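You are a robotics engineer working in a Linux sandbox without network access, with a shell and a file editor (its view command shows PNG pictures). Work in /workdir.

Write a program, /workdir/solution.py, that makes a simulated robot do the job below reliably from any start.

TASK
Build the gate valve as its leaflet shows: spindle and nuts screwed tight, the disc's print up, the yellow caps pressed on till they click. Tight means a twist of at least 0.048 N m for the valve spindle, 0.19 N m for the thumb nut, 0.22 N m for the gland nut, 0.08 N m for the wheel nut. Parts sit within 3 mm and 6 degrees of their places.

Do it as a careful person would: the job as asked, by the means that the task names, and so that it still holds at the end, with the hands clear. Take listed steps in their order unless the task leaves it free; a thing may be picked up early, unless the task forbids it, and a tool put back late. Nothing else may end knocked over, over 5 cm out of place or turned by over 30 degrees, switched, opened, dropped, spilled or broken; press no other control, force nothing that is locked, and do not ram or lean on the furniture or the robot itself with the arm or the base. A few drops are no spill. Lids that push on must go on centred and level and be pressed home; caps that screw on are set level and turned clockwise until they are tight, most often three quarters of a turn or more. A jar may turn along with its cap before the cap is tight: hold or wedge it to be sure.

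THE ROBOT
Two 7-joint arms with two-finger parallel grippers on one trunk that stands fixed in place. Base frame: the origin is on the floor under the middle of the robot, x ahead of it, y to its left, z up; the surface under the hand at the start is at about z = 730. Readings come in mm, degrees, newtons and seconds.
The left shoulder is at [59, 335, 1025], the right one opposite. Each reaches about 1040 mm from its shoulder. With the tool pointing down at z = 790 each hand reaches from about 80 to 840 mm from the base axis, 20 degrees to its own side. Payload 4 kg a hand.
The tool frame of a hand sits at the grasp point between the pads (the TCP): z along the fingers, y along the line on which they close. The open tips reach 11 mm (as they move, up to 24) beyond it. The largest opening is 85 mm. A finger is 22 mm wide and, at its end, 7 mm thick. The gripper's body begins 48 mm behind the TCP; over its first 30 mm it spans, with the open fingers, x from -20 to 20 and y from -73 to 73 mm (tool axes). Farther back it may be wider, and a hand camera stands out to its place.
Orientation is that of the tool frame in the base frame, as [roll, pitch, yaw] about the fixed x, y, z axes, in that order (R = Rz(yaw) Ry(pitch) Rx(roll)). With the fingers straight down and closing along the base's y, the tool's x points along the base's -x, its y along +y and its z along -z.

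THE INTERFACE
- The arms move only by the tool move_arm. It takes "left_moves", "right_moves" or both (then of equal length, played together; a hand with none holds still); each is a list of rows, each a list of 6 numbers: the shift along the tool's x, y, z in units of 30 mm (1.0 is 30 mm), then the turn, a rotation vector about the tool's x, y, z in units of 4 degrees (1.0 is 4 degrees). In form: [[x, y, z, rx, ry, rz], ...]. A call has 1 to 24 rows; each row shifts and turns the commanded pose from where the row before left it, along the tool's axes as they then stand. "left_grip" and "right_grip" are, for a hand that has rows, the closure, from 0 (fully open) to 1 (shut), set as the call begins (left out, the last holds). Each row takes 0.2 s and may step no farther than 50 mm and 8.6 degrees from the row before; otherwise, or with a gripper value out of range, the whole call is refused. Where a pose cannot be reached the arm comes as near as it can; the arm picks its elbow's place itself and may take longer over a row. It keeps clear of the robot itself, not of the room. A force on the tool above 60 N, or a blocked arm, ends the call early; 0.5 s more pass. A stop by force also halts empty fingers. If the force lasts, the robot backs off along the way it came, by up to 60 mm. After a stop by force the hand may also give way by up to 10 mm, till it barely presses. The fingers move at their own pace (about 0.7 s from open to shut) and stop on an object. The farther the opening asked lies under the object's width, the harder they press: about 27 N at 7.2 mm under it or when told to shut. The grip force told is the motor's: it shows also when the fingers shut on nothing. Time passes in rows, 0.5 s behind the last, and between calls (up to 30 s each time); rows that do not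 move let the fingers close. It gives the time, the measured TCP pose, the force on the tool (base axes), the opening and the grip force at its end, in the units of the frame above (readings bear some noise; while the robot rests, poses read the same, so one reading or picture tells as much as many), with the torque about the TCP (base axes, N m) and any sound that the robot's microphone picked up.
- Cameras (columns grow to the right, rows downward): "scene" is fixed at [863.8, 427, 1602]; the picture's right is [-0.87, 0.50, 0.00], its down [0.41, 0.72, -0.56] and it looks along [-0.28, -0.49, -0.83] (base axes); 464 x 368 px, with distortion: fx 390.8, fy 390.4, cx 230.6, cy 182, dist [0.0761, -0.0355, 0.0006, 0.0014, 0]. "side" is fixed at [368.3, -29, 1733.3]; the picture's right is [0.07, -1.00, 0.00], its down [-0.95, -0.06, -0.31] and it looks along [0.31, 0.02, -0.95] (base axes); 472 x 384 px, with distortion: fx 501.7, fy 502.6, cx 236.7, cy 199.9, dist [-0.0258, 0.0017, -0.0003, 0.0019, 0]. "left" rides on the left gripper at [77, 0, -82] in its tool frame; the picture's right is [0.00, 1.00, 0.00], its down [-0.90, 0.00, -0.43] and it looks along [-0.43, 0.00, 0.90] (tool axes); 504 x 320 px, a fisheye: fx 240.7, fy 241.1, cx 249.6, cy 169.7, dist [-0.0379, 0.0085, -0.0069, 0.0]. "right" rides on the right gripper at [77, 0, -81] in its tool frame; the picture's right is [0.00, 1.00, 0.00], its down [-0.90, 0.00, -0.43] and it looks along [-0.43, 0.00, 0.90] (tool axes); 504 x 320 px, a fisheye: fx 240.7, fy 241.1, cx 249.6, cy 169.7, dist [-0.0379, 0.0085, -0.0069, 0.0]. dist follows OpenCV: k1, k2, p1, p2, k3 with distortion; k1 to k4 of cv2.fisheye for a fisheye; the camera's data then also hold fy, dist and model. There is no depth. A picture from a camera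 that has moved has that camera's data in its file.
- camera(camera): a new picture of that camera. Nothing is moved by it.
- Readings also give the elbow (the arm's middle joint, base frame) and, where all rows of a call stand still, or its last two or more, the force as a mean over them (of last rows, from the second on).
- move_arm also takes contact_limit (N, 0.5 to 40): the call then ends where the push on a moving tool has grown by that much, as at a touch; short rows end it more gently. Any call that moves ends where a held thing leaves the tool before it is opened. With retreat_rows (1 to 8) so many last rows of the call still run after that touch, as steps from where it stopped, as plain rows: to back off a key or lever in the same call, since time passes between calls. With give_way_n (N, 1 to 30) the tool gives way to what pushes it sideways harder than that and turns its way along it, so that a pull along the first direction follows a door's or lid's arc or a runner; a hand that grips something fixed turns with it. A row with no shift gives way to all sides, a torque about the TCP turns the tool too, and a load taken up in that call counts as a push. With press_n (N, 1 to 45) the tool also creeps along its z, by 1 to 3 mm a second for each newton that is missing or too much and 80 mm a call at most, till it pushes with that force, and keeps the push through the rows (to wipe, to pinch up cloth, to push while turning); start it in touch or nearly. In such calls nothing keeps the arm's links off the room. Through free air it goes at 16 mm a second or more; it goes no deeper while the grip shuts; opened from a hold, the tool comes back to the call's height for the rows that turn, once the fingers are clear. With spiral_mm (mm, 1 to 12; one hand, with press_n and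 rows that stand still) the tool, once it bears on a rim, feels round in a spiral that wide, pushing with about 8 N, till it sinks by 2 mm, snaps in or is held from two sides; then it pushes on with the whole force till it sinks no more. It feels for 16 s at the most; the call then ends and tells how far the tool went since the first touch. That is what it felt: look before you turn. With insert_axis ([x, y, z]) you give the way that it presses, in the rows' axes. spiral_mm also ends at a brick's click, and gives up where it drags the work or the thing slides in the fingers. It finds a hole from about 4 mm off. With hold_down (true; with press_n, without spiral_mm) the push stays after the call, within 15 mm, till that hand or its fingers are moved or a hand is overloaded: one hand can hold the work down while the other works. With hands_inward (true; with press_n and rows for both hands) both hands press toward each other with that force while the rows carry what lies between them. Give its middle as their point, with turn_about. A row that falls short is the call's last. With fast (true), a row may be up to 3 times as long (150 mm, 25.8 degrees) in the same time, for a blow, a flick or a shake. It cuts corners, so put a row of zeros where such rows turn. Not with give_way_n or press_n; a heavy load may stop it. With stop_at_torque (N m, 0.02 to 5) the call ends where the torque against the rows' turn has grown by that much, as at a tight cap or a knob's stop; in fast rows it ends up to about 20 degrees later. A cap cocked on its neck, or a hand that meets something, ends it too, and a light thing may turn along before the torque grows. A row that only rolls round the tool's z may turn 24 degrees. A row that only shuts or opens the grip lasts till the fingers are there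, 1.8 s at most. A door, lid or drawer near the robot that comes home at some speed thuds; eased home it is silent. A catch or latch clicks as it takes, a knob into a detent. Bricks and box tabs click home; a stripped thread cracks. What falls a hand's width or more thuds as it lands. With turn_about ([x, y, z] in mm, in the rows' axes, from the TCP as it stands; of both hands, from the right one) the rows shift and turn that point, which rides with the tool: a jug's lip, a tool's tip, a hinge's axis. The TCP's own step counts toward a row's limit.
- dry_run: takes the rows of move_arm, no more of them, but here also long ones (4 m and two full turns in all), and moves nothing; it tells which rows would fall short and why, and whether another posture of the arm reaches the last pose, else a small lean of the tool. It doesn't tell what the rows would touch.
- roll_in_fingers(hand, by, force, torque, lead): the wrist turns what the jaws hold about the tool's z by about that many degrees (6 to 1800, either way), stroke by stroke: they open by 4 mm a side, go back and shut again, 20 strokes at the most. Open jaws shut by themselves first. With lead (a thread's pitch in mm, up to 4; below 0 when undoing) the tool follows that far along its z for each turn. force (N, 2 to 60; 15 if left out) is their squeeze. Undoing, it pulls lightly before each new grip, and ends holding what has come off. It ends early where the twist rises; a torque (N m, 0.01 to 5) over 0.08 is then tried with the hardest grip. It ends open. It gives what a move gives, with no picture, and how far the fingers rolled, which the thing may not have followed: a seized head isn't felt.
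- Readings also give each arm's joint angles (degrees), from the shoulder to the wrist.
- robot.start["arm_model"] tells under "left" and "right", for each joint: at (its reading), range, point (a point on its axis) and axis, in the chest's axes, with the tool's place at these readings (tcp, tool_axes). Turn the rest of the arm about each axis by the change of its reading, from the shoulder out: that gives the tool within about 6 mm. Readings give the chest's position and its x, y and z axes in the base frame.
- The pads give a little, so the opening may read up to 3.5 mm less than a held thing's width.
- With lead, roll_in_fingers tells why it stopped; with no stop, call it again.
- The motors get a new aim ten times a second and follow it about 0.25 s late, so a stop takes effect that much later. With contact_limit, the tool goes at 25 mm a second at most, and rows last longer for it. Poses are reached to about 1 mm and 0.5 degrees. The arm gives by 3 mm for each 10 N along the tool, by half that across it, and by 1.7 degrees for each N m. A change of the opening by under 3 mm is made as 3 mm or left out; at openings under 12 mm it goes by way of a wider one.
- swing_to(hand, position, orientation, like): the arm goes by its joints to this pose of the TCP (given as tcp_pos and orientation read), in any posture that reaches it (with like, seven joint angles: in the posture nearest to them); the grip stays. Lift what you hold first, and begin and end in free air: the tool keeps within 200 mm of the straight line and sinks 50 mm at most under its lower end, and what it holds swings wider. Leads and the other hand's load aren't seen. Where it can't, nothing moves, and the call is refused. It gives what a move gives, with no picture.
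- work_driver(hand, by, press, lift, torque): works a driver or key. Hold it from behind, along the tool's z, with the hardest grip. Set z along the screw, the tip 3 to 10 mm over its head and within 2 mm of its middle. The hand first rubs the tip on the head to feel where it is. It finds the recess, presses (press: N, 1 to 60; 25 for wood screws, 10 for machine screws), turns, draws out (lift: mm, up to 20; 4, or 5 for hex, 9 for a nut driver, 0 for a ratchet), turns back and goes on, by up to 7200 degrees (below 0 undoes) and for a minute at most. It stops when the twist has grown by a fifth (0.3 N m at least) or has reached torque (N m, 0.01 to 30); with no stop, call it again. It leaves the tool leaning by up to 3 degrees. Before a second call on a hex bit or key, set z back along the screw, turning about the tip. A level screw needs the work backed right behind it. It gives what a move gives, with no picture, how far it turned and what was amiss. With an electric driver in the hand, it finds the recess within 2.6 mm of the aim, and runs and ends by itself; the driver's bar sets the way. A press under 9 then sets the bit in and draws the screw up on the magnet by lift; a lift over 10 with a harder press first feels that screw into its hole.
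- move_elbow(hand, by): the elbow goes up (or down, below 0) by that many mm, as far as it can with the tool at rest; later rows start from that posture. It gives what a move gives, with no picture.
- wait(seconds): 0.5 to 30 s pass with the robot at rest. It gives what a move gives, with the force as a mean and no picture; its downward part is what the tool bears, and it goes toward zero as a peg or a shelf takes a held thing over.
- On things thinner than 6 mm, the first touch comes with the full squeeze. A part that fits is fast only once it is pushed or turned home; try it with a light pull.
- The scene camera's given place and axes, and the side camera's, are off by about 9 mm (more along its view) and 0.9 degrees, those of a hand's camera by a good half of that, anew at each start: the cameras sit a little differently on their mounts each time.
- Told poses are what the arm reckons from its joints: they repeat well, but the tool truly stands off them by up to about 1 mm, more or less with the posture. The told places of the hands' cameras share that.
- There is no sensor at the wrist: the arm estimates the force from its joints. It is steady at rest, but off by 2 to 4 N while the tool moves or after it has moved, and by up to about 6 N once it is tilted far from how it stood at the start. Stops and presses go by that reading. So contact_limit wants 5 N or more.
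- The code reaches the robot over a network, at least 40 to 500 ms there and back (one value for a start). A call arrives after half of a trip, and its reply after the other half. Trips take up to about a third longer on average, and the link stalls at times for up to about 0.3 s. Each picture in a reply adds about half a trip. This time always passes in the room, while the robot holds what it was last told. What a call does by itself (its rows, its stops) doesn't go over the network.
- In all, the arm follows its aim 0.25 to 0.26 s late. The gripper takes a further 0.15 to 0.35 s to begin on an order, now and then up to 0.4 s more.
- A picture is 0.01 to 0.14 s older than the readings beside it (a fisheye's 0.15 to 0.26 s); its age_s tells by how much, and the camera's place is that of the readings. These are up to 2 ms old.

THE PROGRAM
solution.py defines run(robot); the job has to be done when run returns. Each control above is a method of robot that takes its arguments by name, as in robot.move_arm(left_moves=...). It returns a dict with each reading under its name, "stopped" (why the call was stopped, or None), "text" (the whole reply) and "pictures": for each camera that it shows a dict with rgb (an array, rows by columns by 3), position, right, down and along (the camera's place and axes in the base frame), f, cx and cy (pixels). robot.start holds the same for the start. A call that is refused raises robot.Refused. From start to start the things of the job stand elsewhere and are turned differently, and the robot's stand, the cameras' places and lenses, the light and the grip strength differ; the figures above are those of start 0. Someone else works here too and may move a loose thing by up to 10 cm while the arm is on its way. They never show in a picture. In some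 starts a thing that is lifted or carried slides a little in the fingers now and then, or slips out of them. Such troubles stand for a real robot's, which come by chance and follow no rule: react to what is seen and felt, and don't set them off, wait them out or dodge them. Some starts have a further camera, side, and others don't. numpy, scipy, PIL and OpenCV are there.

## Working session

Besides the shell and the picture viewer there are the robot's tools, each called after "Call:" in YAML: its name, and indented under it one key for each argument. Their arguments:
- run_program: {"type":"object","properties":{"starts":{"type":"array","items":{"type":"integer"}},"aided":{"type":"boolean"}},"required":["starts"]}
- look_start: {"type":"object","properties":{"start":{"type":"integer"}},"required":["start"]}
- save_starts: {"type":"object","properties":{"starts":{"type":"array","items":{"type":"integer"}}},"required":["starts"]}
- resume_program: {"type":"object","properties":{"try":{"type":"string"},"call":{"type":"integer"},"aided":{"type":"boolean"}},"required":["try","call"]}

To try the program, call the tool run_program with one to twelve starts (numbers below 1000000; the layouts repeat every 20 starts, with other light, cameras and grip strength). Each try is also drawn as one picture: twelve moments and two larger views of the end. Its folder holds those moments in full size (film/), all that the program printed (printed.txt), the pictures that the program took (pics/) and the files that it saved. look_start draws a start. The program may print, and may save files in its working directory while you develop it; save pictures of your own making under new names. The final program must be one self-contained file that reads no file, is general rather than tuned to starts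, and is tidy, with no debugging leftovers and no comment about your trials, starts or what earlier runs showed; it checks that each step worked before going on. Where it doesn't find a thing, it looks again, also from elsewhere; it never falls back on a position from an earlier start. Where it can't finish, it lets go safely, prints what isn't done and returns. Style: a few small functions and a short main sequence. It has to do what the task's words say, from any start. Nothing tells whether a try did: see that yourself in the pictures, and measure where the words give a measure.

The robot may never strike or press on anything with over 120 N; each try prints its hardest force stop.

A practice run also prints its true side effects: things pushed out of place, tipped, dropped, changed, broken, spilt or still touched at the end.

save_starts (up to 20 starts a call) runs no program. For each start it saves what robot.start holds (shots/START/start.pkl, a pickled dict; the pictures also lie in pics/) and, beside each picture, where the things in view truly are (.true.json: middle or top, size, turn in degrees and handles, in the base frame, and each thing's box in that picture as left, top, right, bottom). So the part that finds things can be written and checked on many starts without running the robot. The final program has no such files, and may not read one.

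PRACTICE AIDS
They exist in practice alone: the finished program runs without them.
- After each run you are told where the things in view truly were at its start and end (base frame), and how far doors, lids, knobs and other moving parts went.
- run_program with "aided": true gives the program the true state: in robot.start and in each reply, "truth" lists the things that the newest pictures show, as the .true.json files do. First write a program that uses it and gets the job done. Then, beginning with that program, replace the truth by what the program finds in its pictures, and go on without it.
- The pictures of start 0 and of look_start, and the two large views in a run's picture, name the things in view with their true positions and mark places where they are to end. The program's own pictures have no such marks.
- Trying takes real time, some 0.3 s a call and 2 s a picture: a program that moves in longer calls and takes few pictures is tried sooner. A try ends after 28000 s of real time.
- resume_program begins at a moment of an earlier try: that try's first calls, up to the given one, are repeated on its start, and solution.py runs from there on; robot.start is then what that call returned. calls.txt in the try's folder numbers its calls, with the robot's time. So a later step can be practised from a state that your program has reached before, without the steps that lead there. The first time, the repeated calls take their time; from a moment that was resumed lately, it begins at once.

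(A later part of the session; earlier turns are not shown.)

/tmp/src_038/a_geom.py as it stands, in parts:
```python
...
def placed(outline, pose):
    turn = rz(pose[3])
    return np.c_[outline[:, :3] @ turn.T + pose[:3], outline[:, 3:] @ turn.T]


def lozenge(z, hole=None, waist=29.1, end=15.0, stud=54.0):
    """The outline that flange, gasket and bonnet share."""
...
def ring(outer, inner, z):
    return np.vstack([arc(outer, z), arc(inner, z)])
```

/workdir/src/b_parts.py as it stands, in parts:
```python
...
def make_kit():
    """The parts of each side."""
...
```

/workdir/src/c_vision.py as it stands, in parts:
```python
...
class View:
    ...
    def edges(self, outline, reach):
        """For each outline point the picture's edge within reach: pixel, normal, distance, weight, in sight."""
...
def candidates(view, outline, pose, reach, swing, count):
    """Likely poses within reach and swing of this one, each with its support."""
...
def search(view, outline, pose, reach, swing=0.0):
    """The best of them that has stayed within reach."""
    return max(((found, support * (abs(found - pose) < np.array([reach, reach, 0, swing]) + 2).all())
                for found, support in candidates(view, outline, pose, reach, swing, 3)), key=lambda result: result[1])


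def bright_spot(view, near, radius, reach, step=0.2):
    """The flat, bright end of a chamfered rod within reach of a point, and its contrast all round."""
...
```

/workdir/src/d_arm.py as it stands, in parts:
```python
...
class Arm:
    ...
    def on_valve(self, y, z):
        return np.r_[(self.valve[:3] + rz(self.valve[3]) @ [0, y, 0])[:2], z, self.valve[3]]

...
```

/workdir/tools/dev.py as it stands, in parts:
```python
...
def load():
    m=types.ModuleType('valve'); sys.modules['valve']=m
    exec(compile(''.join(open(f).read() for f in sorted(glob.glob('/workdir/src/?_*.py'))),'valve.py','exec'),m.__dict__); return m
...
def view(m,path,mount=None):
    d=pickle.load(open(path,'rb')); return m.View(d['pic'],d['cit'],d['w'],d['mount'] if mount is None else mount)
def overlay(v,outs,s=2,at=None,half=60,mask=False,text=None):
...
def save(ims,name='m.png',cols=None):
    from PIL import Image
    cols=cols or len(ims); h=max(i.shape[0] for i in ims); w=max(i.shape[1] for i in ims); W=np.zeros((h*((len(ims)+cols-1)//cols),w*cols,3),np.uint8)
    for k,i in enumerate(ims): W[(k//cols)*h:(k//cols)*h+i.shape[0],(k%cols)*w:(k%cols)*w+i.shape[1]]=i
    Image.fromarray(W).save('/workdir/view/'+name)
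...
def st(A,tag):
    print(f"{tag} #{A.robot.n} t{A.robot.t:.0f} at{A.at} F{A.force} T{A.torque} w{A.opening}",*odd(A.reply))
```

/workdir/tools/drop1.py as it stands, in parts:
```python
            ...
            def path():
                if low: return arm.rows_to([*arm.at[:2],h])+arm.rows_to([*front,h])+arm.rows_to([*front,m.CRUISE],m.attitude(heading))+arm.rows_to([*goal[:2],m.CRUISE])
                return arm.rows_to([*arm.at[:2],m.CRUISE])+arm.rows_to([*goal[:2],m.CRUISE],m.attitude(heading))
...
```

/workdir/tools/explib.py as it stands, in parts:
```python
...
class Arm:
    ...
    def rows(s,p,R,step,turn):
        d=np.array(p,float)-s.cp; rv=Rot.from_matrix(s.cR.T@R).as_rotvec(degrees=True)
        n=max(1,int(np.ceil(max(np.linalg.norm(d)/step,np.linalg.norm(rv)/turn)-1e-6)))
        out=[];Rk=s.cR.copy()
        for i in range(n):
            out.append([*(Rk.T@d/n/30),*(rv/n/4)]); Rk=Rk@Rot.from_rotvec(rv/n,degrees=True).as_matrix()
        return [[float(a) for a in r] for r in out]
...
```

```bash
cd /workdir; cat > /tmp/p2.py <<'E'
import sys; sys.path.insert(0,'/workdir/tools')
import dev,glob,re,pickle,numpy as np
m=dev.load(); ims=[]
for r in sorted(glob.glob('runs/03[78]_*')):
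    step=None
    for l in open(r+'/trace.txt'):
        w=l.split()
        if w[2]=='====': step=int(w[3])
        if step==2 and 'take_aim' in l:
            n=int(w[4][1:]); v=dev.view(m,f'{r}/v{n:04d}.pkl'); _,arms=pickle.load(open(r+'/ck02.pkl','rb')); A=arms['left']
            c,s=m.search(v,m.BODY,A.on_valve(0,730),4); st=A.on_valve(-54,846); e,k=m.bright_spot(v,st,3.0,4)
            print(r[-11:],'valve',A.valve.round(2),'body',(c-A.on_valve(0,730))[:2].round(2),round(s,2),'stud',(e-st[:3])[:2].round(2),round(k),'diff',((e-st[:3])[:2]-(c-A.on_valve(0,730))[:2]).round(2))
            ims.append(dev.overlay(v,[m.placed(m.arc(3,0),[*e,0])],s=4,at=e,half=20,text=r[-2:]+f' {k:.0f}'))
            break
dev.save(ims,cols=6)
E
python3 /tmp/p2.py
```

```text
037_start44 valve [739.15 -20.14 730.    -0.11] body [-0.11  1.2 ] 0.71 stud [-0.6  1. ] 45 diff [-0.49 -0.2 ]
037_start45 valve [739.84 -19.49 730.     0.05] body [0.28 0.59] 0.87 stud [0.  0.2] 28 diff [-0.28 -0.39]
037_start46 valve [740.23 -20.05 730.     0.15] body [-0.95  0.04] 0.89 stud [-1.4 -0.6] 40 diff [-0.45 -0.64]
037_start47 valve [740.5  -20.67 730.    -0.12] body [-2.06  1.55] 0.82 stud [-2.   0.6] 47 diff [ 0.06 -0.95]
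037_start48 valve [742.02 -19.22 730.     0.26] body [-1.19 -0.75] 0.84 stud [-1.6 -1.4] 47 diff [-0.41 -0.65]
037_start49 valve [740.   -19.6  730.     0.02] body [ 0.39 -0.4 ] 0.85 stud [ 0.4 -1. ] 50 diff [ 0.01 -0.6 ]
037_start50 valve [739.98 -21.03 730.     0.04] body [-0.51  0.78] 0.88 stud [-0.6  0.4] 46 diff [-0.09 -0.38]
037_start51 valve [739.12 -20.16 730.    -0.02] body [-0.09  1.85] 0.84 stud [-0.4  1.4] 51 diff [-0.31 -0.45]
038_start54 valve [741.03 -20.24 730.     0.13] body [-1.45  0.27] 0.87 stud [-1.8 -0.4] 35 diff [-0.35 -0.67]
038_start55 valve [738.55 -19.37 730.    -0.09] body [0.55 0.01] 0.8 stud [ 0.6 -0.2] 70 diff [ 0.05 -0.21]
038_start57 valve [740.11 -21.44 730.    -0.07] body [-1.03  0.17] 0.87 stud [-0.8 -0.4] 57 diff [ 0.23 -0.57]
038_start58 valve [740.39 -20.09 730.    -0.01] body [-0.22  0.78] 0.83 stud [-0.4  0.2] 72 diff [-0.18 -0.58]
038_start60 valve [739.19 -20.98 730.    -0.02] body [-0.17  0.94] 0.86 stud [-0.2  0.6] 47 diff [-0.03 -0.34]
038_start61 valve [739.09 -20.27 730.     0.  ] body [-0.26  1.61] 0.82 stud [-0.4  1.2] 38 diff [-0.14 -0.41]
038_start62 valve [739.87 -20.57 730.    -0.02] body [-1.32  2.05] 0.79 stud [-1.4  1.4] 53 diff [-0.08 -0.65]
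038_start63 valve [740.48 -19.14 730.     0.21] body [-0.8   1.73] 0.89 stud [-0.8  1. ] 42 diff [ 0.   -0.73]
038_start64 valve [740.27 -20.72 730.     0.02] body [-0.13  0.26] 0.79 stud [-0.4 -0.2] 45 diff [-0.27 -0.46]
038_start65 valve [739.78 -20.78 730.    -0.01] body [-1.5   1.05] 0.86 stud [-1.6  0.4] 42 diff [-0.1  -0.65]
```

View /workdir/view/m.png

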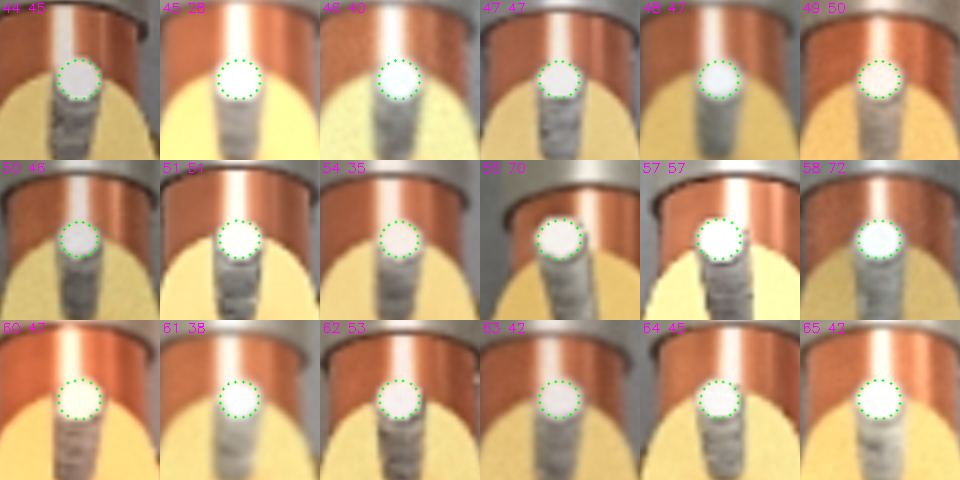

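```bash
cd /workdir; cat > /tmp/p3.py <<'E'
import sys,glob,pickle,numpy as np
for r,n0,name in (('037_start46',669,'packing ring'),('037_start50',916,'packing ring'),('038_start62',846,'gland nut'),('038_start56',82,'valve spindle')):
    print(r)
    fs=[f for f in sorted(glob.glob(f'runs/{r}/t[0-9]*.pkl')) if int(f[-8:-4])>n0][:4]
    for f in fs: print('  ',f[-8:-4],[(t['centre'],t['tilt'],t['foot_top_z']) for t in pickle.load(open(f,'rb')) if t['name']==name])
E
python3 /tmp/p3.py; sed -n '/#669/,/==== 13/p' runs/037_start46/trace.txt | cut -c1-150 | head -40; sed -n '/#916/,/==== 12/p' runs/037_start50/trace.txt | cut -c1-150 | head -40; sed -n '/#846/,/==== 16/p' runs/038_start62/trace.txt | cut -c1-150 | head -14
```

```text
037_start46
   0675 [([693.0, 310.0, 757.0], 0, [754.0, 760.0]), ([581.0, 35.0, 739.0], 90, [727.0, 751.0]), ([740.0, -20.0, 855.0], 0, [852.0, 858.0])]
   0680 [([693.0, 310.0, 757.0], 0, [754.0, 760.0]), ([581.0, 35.0, 739.0], 90, [727.0, 751.0]), ([740.0, -20.0, 855.0], 0, [852.0, 858.0])]
   0684 [([693.0, 310.0, 757.0], 0, [754.0, 760.0]), ([581.0, 35.0, 739.0], 90, [727.0, 751.0]), ([740.0, -20.0, 855.0], 0, [852.0, 858.0])]
   0689 [([693.0, 310.0, 757.0], 0, [754.0, 760.0]), ([581.0, 35.0, 739.0], 90, [727.0, 751.0]), ([740.0, -20.0, 855.0], 0, [852.0, 858.0])]
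037_start50
   0922 [([671.0, 313.0, 757.0], 0, [754.0, 760.0]), ([686.0, 262.0, 757.0], 0, [754.0, 760.0]), ([164.0, -136.0, 55.0], 90, [44.0, 66.0])]
   0927 [([671.0, 313.0, 757.0], 0, [754.0, 760.0]), ([686.0, 262.0, 757.0], 0, [754.0, 760.0]), ([164.0, -136.0, 55.0], 90, [44.0, 66.0])]
   0931 [([671.0, 313.0, 757.0], 0, [754.0, 760.0]), ([686.0, 262.0, 757.0], 0, [754.0, 760.0]), ([164.0, -136.0, 55.0], 90, [44.0, 66.0])]
   0936 [([671.0, 313.0, 757.0], 0, [754.0, 760.0]), ([686.0, 262.0, 757.0], 0, [754.0, 760.0]), ([164.0, -136.0, 55.0], 90, [44.0, 66.0])]
038_start62
   0852 []
   0857 []
   0864 []
   0912 []
038_start56
   0088 [([761.0, 206.0, 770.0], 101, [749.0, 791.0])]
   0093 [([761.0, 206.0, 770.0], 101, [749.0, 791.0])]
   0097 [([761.0, 206.0, 770.0], 101, [749.0, 791.0])]
   0100 [([761.0, 206.0, 770.0], 101, [749.0, 791.0])]
#669 t1545 PRINT the packing ring 2 slipped out of the fingers; trying again
#675 t1551 search take_aim v675 d[-0.64 -0.11  0.    0.  ] s1.00
#675 t1551 bright_spot v675 d[ 0.6 -0.2] c63
#680 t1560 search approach v680 d[ 1.06 -2.06  0.    0.  ] s0.41
#684 t1566 find packing ring 2 [751.58 188.13 748.     0.  ]
#689 t1575 search approach v689 d[ 1.62 -1.57  0.    0.  ] s0.43
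#693 t1581 find packing ring 2 [759.79 240.75 748.     0.  ]
#698 t1591 search approach v698 d[-0.18 -1.6   0.    0.  ] s0.45
#714 t1612 PRINT the packing ring 2 was not found; trying again
#720 t1621 search take_aim v720 d[-0.56 -0.16  0.    0.  ] s0.98
#720 t1621 bright_spot v720 d[ 0.4 -0.2] c66
#725 t1628 search approach v725 d[-0.39  0.69  0.    0.  ] s0.50
#729 t1634 find packing ring 2 [753.21 188.82 748.     0.  ]
#734 t1643 search approach v734 d[ 0.55 -0.58  0.    0.  ] s0.43
#738 t1648 find packing ring 2 [760.45 239.37 748.     0.  ]
#743 t1657 search approach v743 d[-1.43  2.18  0.    0.  ] s0.55
#747 t1663 find packing ring 2 [678.22 202.53 748.     0.  ]
#752 t1670 search approach v752 d[-0.56  1.76  0.    0.  ] s0.43
#759 t1680 find packing ring 2 [696.97 -24.69 730.     0.  ]
#765 t1692 search approach v765 d[1.52 4.95 0.   0.  ] s0.61
#768 t1695 lower fetch z837.5 (+95.5) xy[-0.17 -0.53] F[-4.8  3.5  2.7] STOP
#770 t1698 lower fetch z837.2 (+100.2) xy[-0.27 -0.13] F[-3.3  2.9  1.5] STOP
#770 t1698 PRINT the fingers did not get down to the packing ring 2; trying again
#776 t1708 search take_aim v776 d[-0.57 -0.09  0.    0.  ] s1.00
#776 t1708 bright_spot v776 d[-0.2 -1.2] c58
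#782 t1718 search approach v782 d[-1.05 -6.49  0.    0.  ] s0.68
#785 t1723 lower fetch z835.5 (+93.5) xy[2.35 6.89] F[-2.1  1.4  2.1] STOP
#787 t1726 lower fetch z835.5 (+98.5) xy[2.17 6.92] F[-1.4  0.3  1.4] STOP
#787 t1726 PRINT the fingers did not get down to the packing ring 2
#789 t1728 PRINT FAILED packing ring 2 the packing ring 2 could not be put on
#791 t1730 ==== 13 packing ring 3
#916 t2124 PRINT the packing ring 1 slipped out of the fingers; trying again
#922 t2131 search take_aim v922 d[-0.61 -0.25  0.    0.  ] s0.98
#922 t2131 bright_spot v922 d[-0.4 -2.4] c41
#927 t2141 search approach v927 d[-0.56  0.76  0.    0.  ] s0.48
#931 t2147 find packing ring 1 [766.27 280.92 748.     0.  ]
#936 t2155 search approach v936 d[-7.24 -3.03  0.    0.  ] s0.48
#940 t2160 find packing ring 1 [702.79 208.9  748.     0.  ]
#945 t2169 search approach v945 d[-2.68  1.91  0.    0.  ] s0.50
#949 t2174 find packing ring 1 [775.34 227.36 748.     0.  ]
#954 t2184 search approach v954 d[-1.1  -1.12  0.    0.  ] s0.43
#958 t2189 find packing ring 1 [697.48  99.18 730.     0.  ]
#963 t2200 search approach v963 d[-0.12  1.65  0.    0.  ] s0.41
#963 t2200 PRINT the packing ring 1 was not seen from close by
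#965 t2203 PRINT FAILED packing ring 1 the packing ring 1 could not be put on
#967 t2206 ==== 12 packing ring 2
#846 t1695 PRINT the gland nut slipped out of the fingers; trying again
#852 t1704 search take_aim v852 d[-0.18  0.69  0.    0.  ] s0.76
#852 t1704 bright_spot v852 d[-0.2 -0.6] c59
#857 t1713 search approach v857 d[-2.04 -1.84  0.    0.  ] s1.00
#862 t1720 fetch gland nut w33.3 h20 point[-14.16  -0.    29.55] later90
#864 t1724 fit v864 d[ 0.03 -0.36  0.    0.  ] s0.87
#870 t1731 lower descend z919.2 (+0.2) xy[-0.18  0.25] F[ 3.7 -0.8  1.3]
#871 t1735 lower descend z875.5 (+5.0) xy[0.02 0.51] F[ 2.6 -3.9  5.9]
#906 t1860 PRINT FAILED gland nut the fingers lost the gland nut
#908 t1863 ==== 16 handwheel
```

```bash
cd /workdir; cat > /tmp/p4.py <<'E'
import sys; sys.path.insert(0,'/workdir/tools')
import dev,glob,re,pickle,numpy as np
m=dev.load(); rows=[]
for r in sorted(glob.glob('runs/039_*')):
    for l in open(r+'/drops.txt'):
        f=[x.strip() for x in l.split('|')]
        if len(f)<5: continue
        at=np.array(re.search(r'\[(.*)\]',f[1])[1].split(),float)
        g=re.match(r'\[(.*?)\] (\S+) (\S+) \[(.*?),',f[2]); p=np.array(g[1].split(),float); sn,v1,v2=map(int,f[4].split()[1:])
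        rows.append(dict(run=r,name=f[0],at=at,p=p,yaw=float(g[2]),tilt=int(g[3]),foot=float(g[4]),sn=sn,v1=v1,v2=v2))
pickle.dump(rows,open('/tmp/drops.pkl','wb'))
ims=[]
for d in sorted(rows,key=lambda d:(d['name'].rstrip(' 123'),d['tilt'])):
    if d['v2'] and d['name'].rstrip(' 123') in('thumb nut','cap','gland','disc'):
        v=dev.view(m,f"{d['run']}/v{d['v2']:04d}.pkl"); ims.append(dev.overlay(v,[],s=2,at=d['p'],half=38,text=f"{d['name'][:5]} t{d['tilt']}"))
dev.save(ims,cols=8); print(len(ims))
E
python3 /tmp/p4.py
```

```text
34
```

View /workdir/view/m.png

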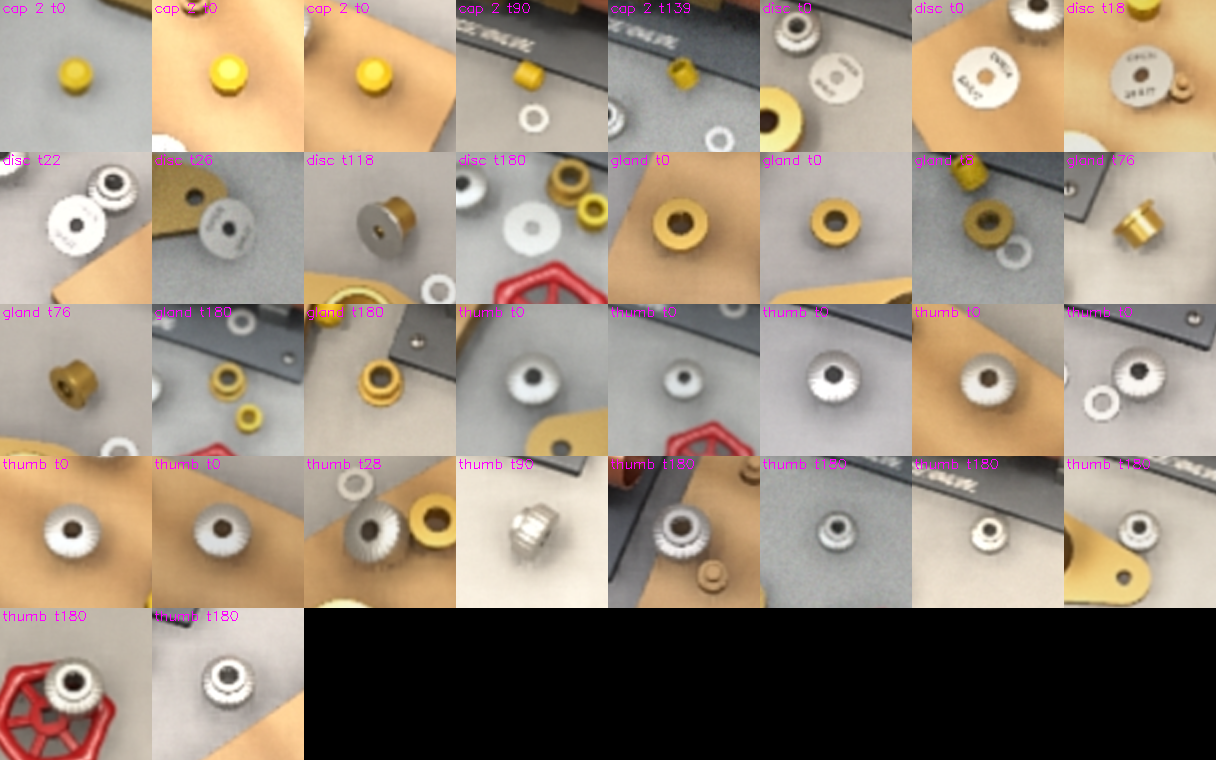

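```bash
cd /workdir; cat > /tmp/p5.py <<'E'
import sys; sys.path.insert(0,'/workdir/tools')
import dev,glob,re,pickle,numpy as np,time
m=dev.load(); rows=pickle.load(open('/tmp/drops.pkl','rb')); K=m.make_kit(); P={p.name:p for ps in K.values() for p in ps}
def feats(v,o,pose):
    _,n,d,w,s=v.edges(m.placed(o,pose),2.0); good=(w>0)&(abs(d)<0.9)
    return good.sum()/max(s.sum(),len(o)/2),(w*good).sum()/max(s.sum(),len(o)/2),(w*np.exp(-(d/0.6)**2)).sum()/max(s.sum(),len(o)/2)
for d in rows:
    name=d['name']; part=P[name]
    if d['tilt'] not in(0,180) or d['p'][2]<720 or (d['tilt']==180 and not re.match('washer|pack',name)) or name in('spindle','gasket'): continue
    v=dev.view(m,f"{d['run']}/v{d['v1']:04d}.pkl"); others=[e['p'] for e in rows if e['run']==d['run'] and e['sn']<d['sn']]
    T=pickle.load(open(f"{d['run']}/t{d['v1']:04d}.pkl",'rb')); others+=[np.array(t['centre']) for t in T if np.hypot(*(np.array(t['centre'])-d['p'])[:2])>3]
    t0=time.time(); C=[]
    for z in (730,748):
        for pose,s in m.candidates(v,part.outline,(*d['at'][:2],z,0),130,part.swing,10):
            C.append((np.hypot(*(pose[:2]-d['p'][:2])),min([np.hypot(*(pose[:2]-o[:2])) for o in others]+[99]),z,feats(v,part.outline,pose),pose))
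    true=[c for c in C if c[0]<6]; false=[c for c in C if c[0]>12 and c[1]>12 and c[4][0]<850]
    bt=max(true,key=lambda c:c[3][2])[3] if true else None; bf=np.max([c[3] for c in false],0); w=max(false,key=lambda c:c[3][2])[4]
    print(d['run'][-7:],name,'z',d['foot']-730,'d',round(np.abs(d['p']-d['at'])[:2].max()),'true',bt and np.round(bt,2),'false',bf.round(2),w[:3].round(),f'{time.time()-t0:.1f}s')
E
python3 /tmp/p5.py
```

```text
_start0 washer 1 z 0.0 d 58 true [1.   0.97 0.8 ] false [0.79 0.53 0.41] [ 655. -367.  730.] 0.1s
_start0 washer 2 z 8.0 d 134 true [1.  1.  0.7] false [0.71 0.65 0.55] [ 623. -119.  748.] 0.1s
_start0 thumb nut 1 z 0.0 d 176 true None false [0.69 0.67 0.43] [622.  52. 730.] 0.1s
_start0 thumb nut 2 z 0.0 d 10 true [0.81 0.68 0.48] false [0.56 0.48 0.34] [631. -28. 748.] 0.1s
_start0 cap 2 z 0.0 d 227 true None false [1.   0.89 0.75] [ 657. -128.  730.] 0.1s
_start0 packing ring 3 z 0.0 d 52 true [0.7  0.7  0.58] false [0.5  0.41 0.34] [747. 229. 730.] 0.1s
_start0 packing ring 2 z 6.0 d 22 true [0.82 0.74 0.56] false [0.57 0.52 0.39] [751.  81. 748.] 0.1s
_start1 washer 1 z 0.0 d 64 true [1.   1.   0.87] false [0.64 0.57 0.43] [782. -58. 730.] 0.1s
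_start1 washer 2 z 0.0 d 60 true [1.   1.   0.74] false [0.86 0.79 0.7 ] [ 700. -310.  730.] 0.1s
_start1 thumb nut 1 z 0.0 d 3 true [0.87 0.73 0.55] false [0.62 0.53 0.32] [ 763. -140.  730.] 0.1s
_start1 gland z 18.0 d 3 true [1.   1.   0.88] false [0.69 0.65 0.51] [ 649. -304.  730.] 0.1s
_start1 packing ring 3 z 18.0 d 81 true [0.91 0.84 0.67] false [0.66 0.59 0.42] [770. 284. 748.] 0.1s
_start1 packing ring 2 z 8.0 d 60 true None false [0.64 0.6  0.38] [585.  16. 730.] 0.1s
_start1 packing ring 1 z 18.0 d 21 true [0.91 0.86 0.68] false [0.61 0.52 0.37] [669. 276. 748.] 0.1s
start10 washer 1 z 18.0 d 14 true [1.   1.   0.92] false [0.86 0.72 0.52] [589. -95. 748.] 0.1s
start10 packing ring 3 z 0.0 d 144 true None false [0.57 0.49 0.37] [750.  80. 748.] 0.1s
start10 packing ring 2 z 0.0 d 97 true [0.84 0.81 0.62] false [0.68 0.54 0.42] [769.  75. 730.] 0.1s
start10 packing ring 1 z 8.0 d 132 true [0.82 0.78 0.58] false [0.93 0.7  0.53] [703. 213. 730.] 0.1s
start14 washer 1 z 8.0 d 79 true [1.   1.   0.91] false [0.69 0.58 0.39] [595.  34. 730.] 0.1s
start14 washer 2 z 18.0 d 17 true [1.   1.   0.87] false [0.74 0.58 0.44] [ 678. -360.  730.] 0.1s
start14 thumb nut 2 z 18.0 d 2 true [0.81 0.73 0.57] false [0.56 0.48 0.35] [ 627. -340.  730.] 0.1s
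start14 handwheel z 0.0 d 5 true [1.   1.   0.77] false [0.42 0.36 0.27] [662. -71. 730.] 0.2s
start14 disc z 0.0 d 64 true [1.   1.   0.92] false [0.68 0.57 0.39] [ 741. -135.  748.] 0.1s
start14 packing ring 3 z 0.0 d 3 true [0.86 0.83 0.65] false [0.77 0.77 0.52] [698. 144. 748.] 0.1s
start14 packing ring 2 z 24.0 d 2 true [0.61 0.61 0.59] false [0.68 0.68 0.48] [752. 306. 748.] 0.1s
_start3 washer 1 z 18.0 d 19 true [1.   0.99 0.8 ] false [0.95 0.68 0.47] [ 792. -368.  730.] 0.1s
_start3 washer 2 z 0.0 d 44 true [1.   0.98 0.77] false [0.9 0.7 0.6] [ 726. -365.  730.] 0.1s
_start3 cap 2 z 0.0 d 58 true [1.   0.81 0.68] false [0.97 0.74 0.66] [ 709. -270.  748.] 0.1s
_start3 handwheel z 0.0 d 1 true [0.99 0.98 0.75] false [0.49 0.4  0.28] [665. -13. 730.] 0.2s
_start3 packing ring 3 z 8.0 d 91 true [0.73 0.66 0.56] false [0.68 0.66 0.49] [799. 300. 748.] 0.1s
_start3 packing ring 2 z 0.0 d 35 true [0.86 0.85 0.69] false [0.61 0.53 0.44] [697. 234. 730.] 0.1s
_start3 bonnet z 0.0 d 6 true [0.95 0.81 0.67] false [0.42 0.41 0.3 ] [623.  -9. 730.] 0.7s
_start5 washer 1 z 0.0 d 19 true [1.   1.   0.94] false [0.74 0.63 0.5 ] [591. -98. 748.] 0.1s
_start5 washer 2 z 0.0 d 37 true [1.   1.   0.89] false [0.74 0.63 0.36] [ 631. -338.  730.] 0.1s
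_start5 disc z 18.0 d 68 true [0.98 0.98 0.82] false [0.82 0.79 0.57] [ 558. -230.  748.] 0.1s
_start5 packing ring 3 z 18.0 d 58 true [0.7  0.66 0.59] false [0.64 0.63 0.41] [816. 272. 748.] 0.1s
_start5 packing ring 2 z 0.0 d 16 true [0.86 0.86 0.64] false [0.59 0.56 0.44] [752.  80. 748.] 0.1s
_start5 packing ring 1 z 0.0 d 85 true [0.82 0.81 0.61] false [0.66 0.52 0.34] [671. 224. 748.] 0.1s
_start7 washer 1 z 0.0 d 1 true [1.   1.   0.81] false [0.88 0.79 0.56] [586. -82. 748.] 0.1s
_start7 washer 2 z 0.0 d 18 true [1.   0.97 0.78] false [0.93 0.84 0.58] [ 570. -102.  748.] 0.1s
_start7 thumb nut 1 z 0.0 d 24 true [0.81 0.7  0.48] false [0.56 0.5  0.39] [ 764. -141.  730.] 0.1s
_start7 cap 2 z 18.0 d 53 true [1.   0.9  0.81] false [1.   0.9  0.81] [ 653. -360.  748.] 0.1s
_start7 gland z 0.0 d 198 true None false [0.59 0.51 0.38] [ 698. -137.  748.] 0.1s
_start7 handwheel z 0.0 d 7 true [1.   0.97 0.66] false [0.39 0.35 0.22] [568.  31. 748.] 0.2s
_start8 washer 1 z 0.0 d 137 true None false [0.78 0.63 0.46] [777. -29. 730.] 0.1s
_start8 washer 2 z 18.0 d 105 true [1.   1.   0.93] false [0.62 0.49 0.37] [ 753. -133.  730.] 0.1s
_start8 thumb nut 1 z 18.0 d 10 true [0.81 0.74 0.58] false [0.52 0.4  0.3 ] [ 592. -244.  730.] 0.1s
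_start8 thumb nut 2 z 18.0 d 3 true [0.81 0.69 0.58] false [0.56 0.38 0.29] [ 634. -331.  730.] 0.1s
_start8 cap 2 z 18.0 d 10 true [1.   0.83 0.71] false [0.71 0.48 0.38] [ 638. -332.  730.] 0.1s
```

```bash
cd /workdir; sed -n '/==== 8 thumb/,/==== 9/p' runs/038_start55/trace.txt | cut -c1-150 | head -14; sed -n '/==== 7 thumb/,/==== 9/p' runs/038_start57/trace.txt | cut -c1-150 | head -34; sed -n '/==== 8 thumb/,/==== 9/p' runs/037_start47/trace.txt | cut -c1-150 | head -12;  sed -n '/==== 1 spindle/,/==== 2/p' runs/038_start62/trace.txt | cut -c1-150 | head -30; grep -h "search approach" runs/038_*/trace.txt | awk '{print substr($NF,2)}' | sort -n | uniq -c | head -30 | tr '\n' ';'
```

```text
#424 t942 ==== 8 thumb nut 2
#431 t957 bright_spot v431 d[-0.2 -0.2] c42
#436 t967 search approach v436 d[ 0.28 -1.86  0.    0.  ] s0.06
#440 t973 find thumb nut 2 [ 741.76 -257.2   748.      0.  ]
#445 t980 search approach v445 d[-0.82 -0.75  0.    0.  ] s0.92
#448 t984 PRINT the fingers did not get down to the thumb nut 2; trying again
#454 t993 bright_spot v454 d[-0.6  0.2] c47
#459 t1002 search approach v459 d[0.09 0.67 0.   0.  ] s0.94
#464 t1009 fetch thumb nut 2 w24.1 h20 point[-14.65  -0.    29.59] later90
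#466 t1013 fit v466 d[0.6 1.3 0.  0. ] s0.85
#472 t1021 lower descend z841.0 (-0.0) xy[-0.04  0.06] F[1.  1.4 1. ]
#473 t1024 lower descend z829.4 (+1.9) xy[0.66 0.02] F[2.8 2.8 1.3]
#544 t1237 lower touch z835.5 (+2.8) xy[0.47 0.27] F[-0.7  2.2  4.6]
#545 t1238 touch -0.5 
#305 t574 ==== 7 thumb nut 1
#309 t580 bright_spot v309 d[ 0.4 -0.8] c59
#314 t590 search approach v314 d[-0.06 -0.2   0.    0.  ] s0.85
#319 t596 fetch thumb nut 1 w24.5 h20 point[-11.84   0.    28.29] later-18
#321 t599 fit v321 d[-0.72 -0.69  0.    0.  ] s0.90
#327 t607 lower descend z847.7 (+6.7) xy[0.98 0.34] F[-0.8 -1.6  8.9]
#330 t610 lower ease_in z847.8 (+4.7) xy[0.56 0.79] F[-2.  -0.2  5.8]
#333 t614 lower ease_in z847.8 (+4.7) xy[0.66 0.35] F[-1.1 -0.9  5.7]
#336 t617 lower ease_in z846.9 (+3.7) xy[0.52 0.02] F[-1.9 -0.7  5.1]
#339 t620 lower ease_in z843.3 (+0.1) xy[0.15 0.19] F[-1.4 -0.2  0.3]
#340 t622 lower descend z841.2 (+0.2) xy[0.25 0.49] F[-1.6 -0.5  1. ]
#341 t624 lower descend z829.2 (+1.7) xy[0.1  0.48] F[-2.3 -0.9  2.3]
#349 t637 search take_aim v349 d[-0.92  0.01  0.    0.  ] s0.90
#417 t851 lower touch z836.0 (+3.2) xy[0.96 0.04] F[-0.8 -0.1  6.8]
#418 t852 touch -0.0 
#437 t923 ==== 8 thumb nut 2
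#444 t938 bright_spot v444 d[ 0.6 -0.4] c4
#448 t942 bright_spot v448 d[ 0.6 -0.2] c8
#448 t942 PRINT the place for the thumb nut 2 is not as it should be; trying again
#454 t948 bright_spot v454 d[-8. -8.] c-0
#458 t951 bright_spot v458 d[ 0.4 -0.8] c24
#463 t960 search approach v463 d[-0.33 -0.15  0.    0.  ] s0.87
#468 t967 fetch thumb nut 2 w24.5 h20 point[-12.76   0.    27.59] later90
#470 t970 fit v470 d[ 0.74 -0.14  0.    0.  ] s0.79
#476 t980 lower descend z841.0 (+0.0) xy[0.28 0.69] F[ 0.2  1.2 -1. ]
#477 t982 lower descend z829.4 (+1.9) xy[-0.14  0.89] F[0.2 1.8 3.1]
#548 t1203 lower touch z835.3 (+2.6) xy[0.04 0.71] F[-1.2  0.1  4.5]
#549 t1204 touch -0.7 
#568 t1274 ==== 9 cap 1
#422 t1101 ==== 8 thumb nut 2
#429 t1116 bright_spot v429 d[ 0.  -0.4] c51
#434 t1127 search approach v434 d[-0.1   0.07  0.    0.  ] s0.88
#437 t1132 PRINT the fingers did not get down to the thumb nut 2; trying again
#443 t1144 bright_spot v443 d[-0.2 -0.2] c52
#448 t1156 search approach v448 d[ 6.71 -7.66  0.    0.  ] s0.08
#452 t1162 find thumb nut 2 [ 732.48 -313.76  748.      0.  ]
#457 t1170 search approach v457 d[-0.31  0.25  0.    0.  ] s0.87
#462 t1178 fetch thumb nut 2 w24.8 h20 point[-11.18  -0.    27.25] later90
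#466 t1186 search see_in_hand v466 d[-0.17 -0.15  0.    0.  ] s0.85
#469 t1191 lower descend z841.9 (+0.9) xy[-0.19  0.33] F[2.1 1.4 2.1]
#470 t1193 lower descend z829.6 (+2.1) xy[ 0.21 -0.22] F[ 1.9 -0.6  5.8]
#67 t112 ==== 1 spindle
#71 t117 search take_aim v71 d[-2.42  0.13  0.    0.  ] s0.82
#76 t125 search approach v76 d[-0.43 -2.28  0.    0.  ] s0.56
#80 t130 find spindle [743.23 245.8  748.     0.  ]
#85 t137 search approach v85 d[ 0.18 -0.17  0.    0.  ] s0.48
#101 t157 find spindle [664.74 319.12 748.     0.  ]
#106 t165 search approach v106 d[ 7.15 -6.89  0.    0.  ] s0.60
#119 t181 find spindle [745.66 232.44 748.     0.  ]
#124 t188 search approach v124 d[-4.67 -3.04  0.    0.  ] s0.15
#140 t208 find spindle [660.43 268.97 748.     0.  ]
#145 t217 search approach v145 d[ 3.32 -5.23  0.    0.  ] s0.37
#145 t217 PRINT the spindle was not seen from close by; trying again
#151 t223 search take_aim v151 d[-2.71  0.22  0.    0.  ] s0.82
#156 t232 search approach v156 d[ 0.74 -6.98  0.    0.  ] s0.40
#160 t236 find spindle [742.02 245.81 748.     0.  ]
#165 t243 search approach v165 d[0.77 0.83 0.   0.  ] s0.89
#170 t251 fetch spindle w9.9 h-0 point[-57.03  -0.    85.65] later0
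#177 t261 lower descend z818.9 (-0.1) xy[-0.25 -0.1 ] F[-1.   0.6 -1.4]
#178 t263 lower descend z813.7 (+1.7) xy[0.23 0.44] F[-2.2 -0.1  1.2]
#223 t421 lower touch z833.3 (+2.6) xy[ 1.39 -0.63] F[-2.3 -0.3  5.1]
#224 t422 touch -0.7 
#231 t442 ==== 2 gasket
      1 0.00;      2 0.04;      1 0.06;      1 0.15;      1 0.19;      1 0.22;      1 0.33;      1 0.37;      1 0.40;      2 0.44;      5 0.48;      4 0.52;      1 0.56;      1 0.58;      3 0.59;      1 0.60;      5 0.63;      6 0.67;      1 0.71;      2 0.73;      2 0.74;      1 0.76;      2 0.77;      3 0.78;      2 0.79;      1 0.81;      2 0.82;      4 0.83;      1 0.84;      4 0.85;
```

```bash
cd /workdir; awk '$1>=443 && $1<=449' runs/038_start55/log.txt | cut -c1-300;  awk '$1>=432 && $1<=438' runs/037_start47/log.txt | cut -c1-300; cat > /tmp/p6.py <<'E'
import sys; sys.path.insert(0,'/workdir/tools')
import dev,glob,re,pickle,numpy as np
m=dev.load(); L=[]
for r in sorted(glob.glob('runs/03[78]_*')):
    step=None
    for l in open(r+'/trace.txt'):
        w=l.split()
        if w[2]=='====': step=int(w[3])
        if step in range(5,11) and w[2]=='bright_spot': L.append((int(w[-1][1:]),r,step,int(w[3][1:])))
L.sort(); print([(c,r[-2:],s) for c,r,s,n in L[:24]],len(L)); ims=[]
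for c,r,s,n in L[:18]:
    v=dev.view(m,f'{r}/v{n:04d}.pkl'); _,arms=pickle.load(open(r+f'/ck{s:02d}.pkl','rb')); A=arms['right']; st=A.on_valve(m.LEAFLET[s].y,846); e,k=m.bright_spot(v,st,3.0,4)
    ims.append(dev.overlay(v,[m.placed(m.arc(3,0),[*e,0])],s=4,at=st,half=25,text=r[-2:]+f' st{s} {k:.0f}'))
dev.save(ims,cols=6)
E
python3 /tmp/p6.py
```

```text
443 t977.2 move_arm right 5 {'right_grip': 0.55} p 734.6 -259.9 848.2 o 179.8 -37.9 20.1 F 0.5 0.8 -0.4 T -0.22 0.01 -0.12 w 38.3 g 0.1 q -9 45 -15 95 -22 6 43
444 t979.8 move_arm right 10 {'contact_limit': 15} p 735.2 -259.6 802.4 o 179.8 -37.9 20.1 F 0.9 1.8 -0.2 T -0.39 0.13 -0.25 w 38.3 g 0.1 q -11 50 -18 96 -21 -0 44
445 camera right
446 t980.7 move_arm right 1 {} p 733.9 -260.1 801.5 o 179.8 -37.9 20.1 F 1.0 2.4 0.0 T -0.39 0.12 -0.31 w 38.3 g 0.1 q -11 50 -19 96 -20 -1 44
447 t982.5 move_arm right 6 {'contact_limit': 12} p 734.2 -260.2 780.5 o 179.8 -37.9 20.1 F 0.0 1.4 -0.3 T -0.32 -0.06 -0.14 w 38.3 g 0.2 q -12 53 -20 96 -20 -3 45
448 t983.7 move_arm right 3 {'contact_limit': 9} p 734.3 -260.3 779.3 o 179.9 -38.1 20.2 F -2.2 0.1 5.8 T -0.18 0.08 -0.04 w 38.9 g 0.5 q -12 54 -20 96 -19 -4 45
449 t985.2 move_arm right 1 {'right_grip': 0.4} p 734.8 -260.4 778.9 o -180.0 -38.1 20.2 F 1.0 1.3 0.9 T -0.31 0.19 -0.13 w 50.8 g 0.0 q -12 54 -21 96 -19 -4 45
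432 t1124.6 move_arm right 5 {'right_grip': 0.55} p 715.9 -345.0 847.8 o 179.8 -37.8 -4.7 F 1.9 1.9 3.2 T -0.16 0.43 -0.05 w 37.7 g 0.1 q 3 41 5 102 -21 -0 16
433 t1127.2 move_arm right 9 {'contact_limit': 15} p 717.1 -345.2 802.9 o 179.8 -37.8 -4.7 F 1.8 1.2 3.4 T -0.08 0.45 -0.03 w 37.7 g 0.1 q 1 46 1 102 -20 -7 15
434 camera right
435 t1128.7 move_arm right 1 {} p 717.2 -345.1 803.3 o 179.8 -37.8 -4.7 F 1.8 1.1 3.4 T -0.07 0.44 -0.03 w 37.7 g 0.0 q 1 46 1 102 -20 -7 15
436 t1130.7 move_arm right 6 {'contact_limit': 12} p 718.8 -345.2 786.4 o -179.7 -38.5 -5.3 F -0.3 1.1 8.9 T 0.07 0.27 0.02 w 38.1 g 0.9 q -0 48 -1 103 -19 -10 15
437 t1132.2 move_arm right 3 {'contact_limit': 9} p 719.2 -344.5 786.1 o -179.4 -38.8 -5.2 F -3.5 1.2 15.1 T 0.28 0.26 0.16 w 38.1 g 1.6 q -1 49 -1 103 -19 -11 15
438 t1134.3 move_arm right 1 {'right_grip': 0.41} p 719.0 -344.4 785.2 o -179.3 -38.8 -5.3 F 1.5 -0.5 1.8 T 0.13 0.28 0.10 w 50.7 g 0.0 q -1 49 -2 103 -18 -11 15
[(0, '57', 8), (4, '57', 8), (8, '57', 8), (24, '57', 8), (35, '50', 8), (36, '60', 8), (38, '54', 8), (39, '45', 8), (39, '51', 9), (39, '63', 8), (41, '61', 10), (42, '47', 10), (42, '55', 8), (45, '51', 10), (46, '46', 8), (46, '51', 7), (47, '55', 8), (48, '65', 10), (49, '47', 9), (49, '48', 8), (49, '65', 9), (50, '61', 8), (51, '47', 8), (51, '65', 7)] 107
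```

View /workdir/view/m.png

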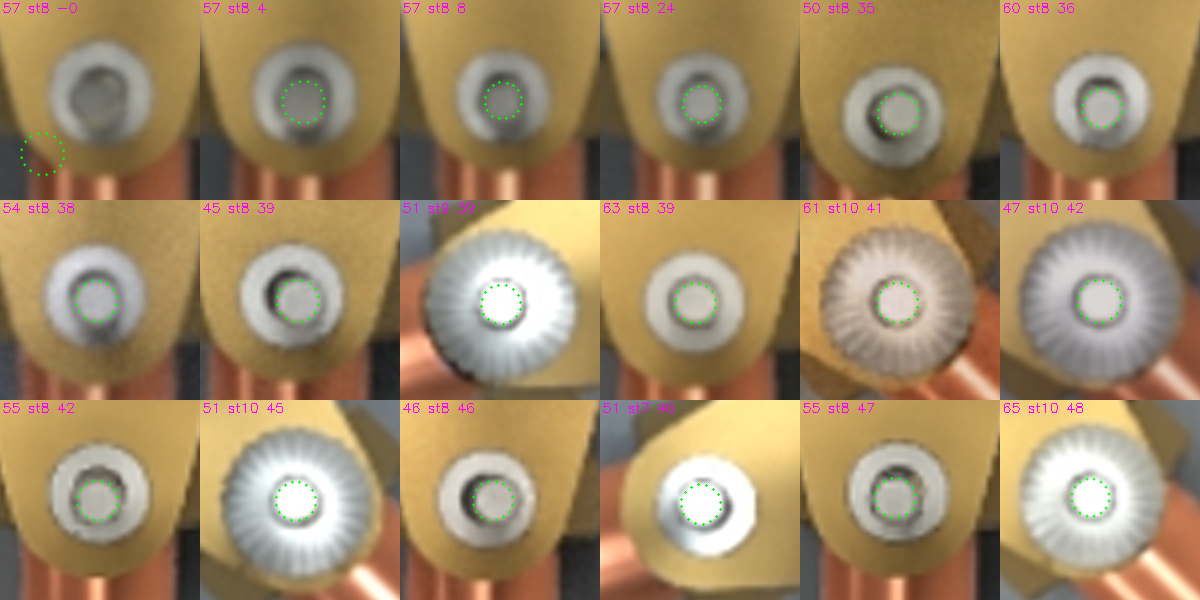

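```bash
cd /workdir; cat > /tmp/p7.py <<'E'
import sys; sys.path.insert(0,'/workdir/tools')
import dev,glob,re,pickle,numpy as np,collections
m=dev.load(); D=collections.defaultdict(list)
G={5:(m.placed(m.lozenge(9.5,4.4),(0,-54,0,0)),810.5),6:(m.placed(m.lozenge(9.5,4.4),(0,54,0,0)),810.5),7:(m.arc(8.8,2),820),8:(m.arc(8.8,2),820),9:(m.ring(12.2,4.1,14),822),10:(m.ring(12.2,4.1,14),822)}
for r in sorted(glob.glob('runs/03[78]_*')):
    step=None
    for l in open(r+'/trace.txt'):
        w=l.split()
        if w[2]=='====': step=int(w[3])
        if step in range(5,11) and w[2]=='bright_spot':
            n=int(w[3][1:]); v=dev.view(m,f'{r}/v{n:04d}.pkl'); _,arms=pickle.load(open(r+f'/ck{step:02d}.pkl','rb')); A=arms['right']; y=m.LEAFLET[step].y
            e,k=m.bright_spot(v,A.on_valve(y,846),3.0,4); c,s=m.search(v,G[step][0],A.on_valve(y,G[step][1]),4)
            if k>30: D[step].append([*(c[:2]-e[:2]),s])
            else: print(r,step,k,(c-A.on_valve(y,0))[:2],s)
for k,v in sorted(D.items()): v=np.array(v); print(k,len(v),'mean',v.mean(0),'sd',v.std(0),'max',abs(v).max(0),'min s',v[:,2].min())
E
python3 /tmp/p7.py
```

```text
runs/038_start57 8 3.9093037 [ 0.25 -0.35] 0.8076923076923077
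runs/038_start57 8 8.360683 [-0.03 -0.26] 0.9615384615384616
runs/038_start57 8 -0.0 [-0.96 -0.07] 0.8076923076923077
runs/038_start57 8 24.322794 [-0.24 -0.95] 0.9230769230769231
5 17 mean [ 0.14 -0.09  0.8 ] sd [0.47 0.48 0.04] max [0.85 0.94 0.85] min s 0.7307692307692307
6 17 mean [0.09 0.01 0.78] sd [0.44 0.43 0.04] max [0.77 0.86 0.83] min s 0.7051282051282052
7 17 mean [-0.08  0.12  0.82] sd [0.28 0.44 0.08] max [0.55 0.94 0.92] min s 0.6538461538461539
8 18 mean [-0.22 -0.01  0.76] sd [0.4  0.31 0.11] max [0.87 0.63 1.  ] min s 0.5769230769230769
9 17 mean [ 0.4  -0.2   0.86] sd [0.13 0.11 0.05] max [0.69 0.44 0.94] min s 0.75
10 17 mean [0.37 0.11 0.87] sd [0.24 0.19 0.06] max [0.81 0.39 0.96] min s 0.7307692307692307
```

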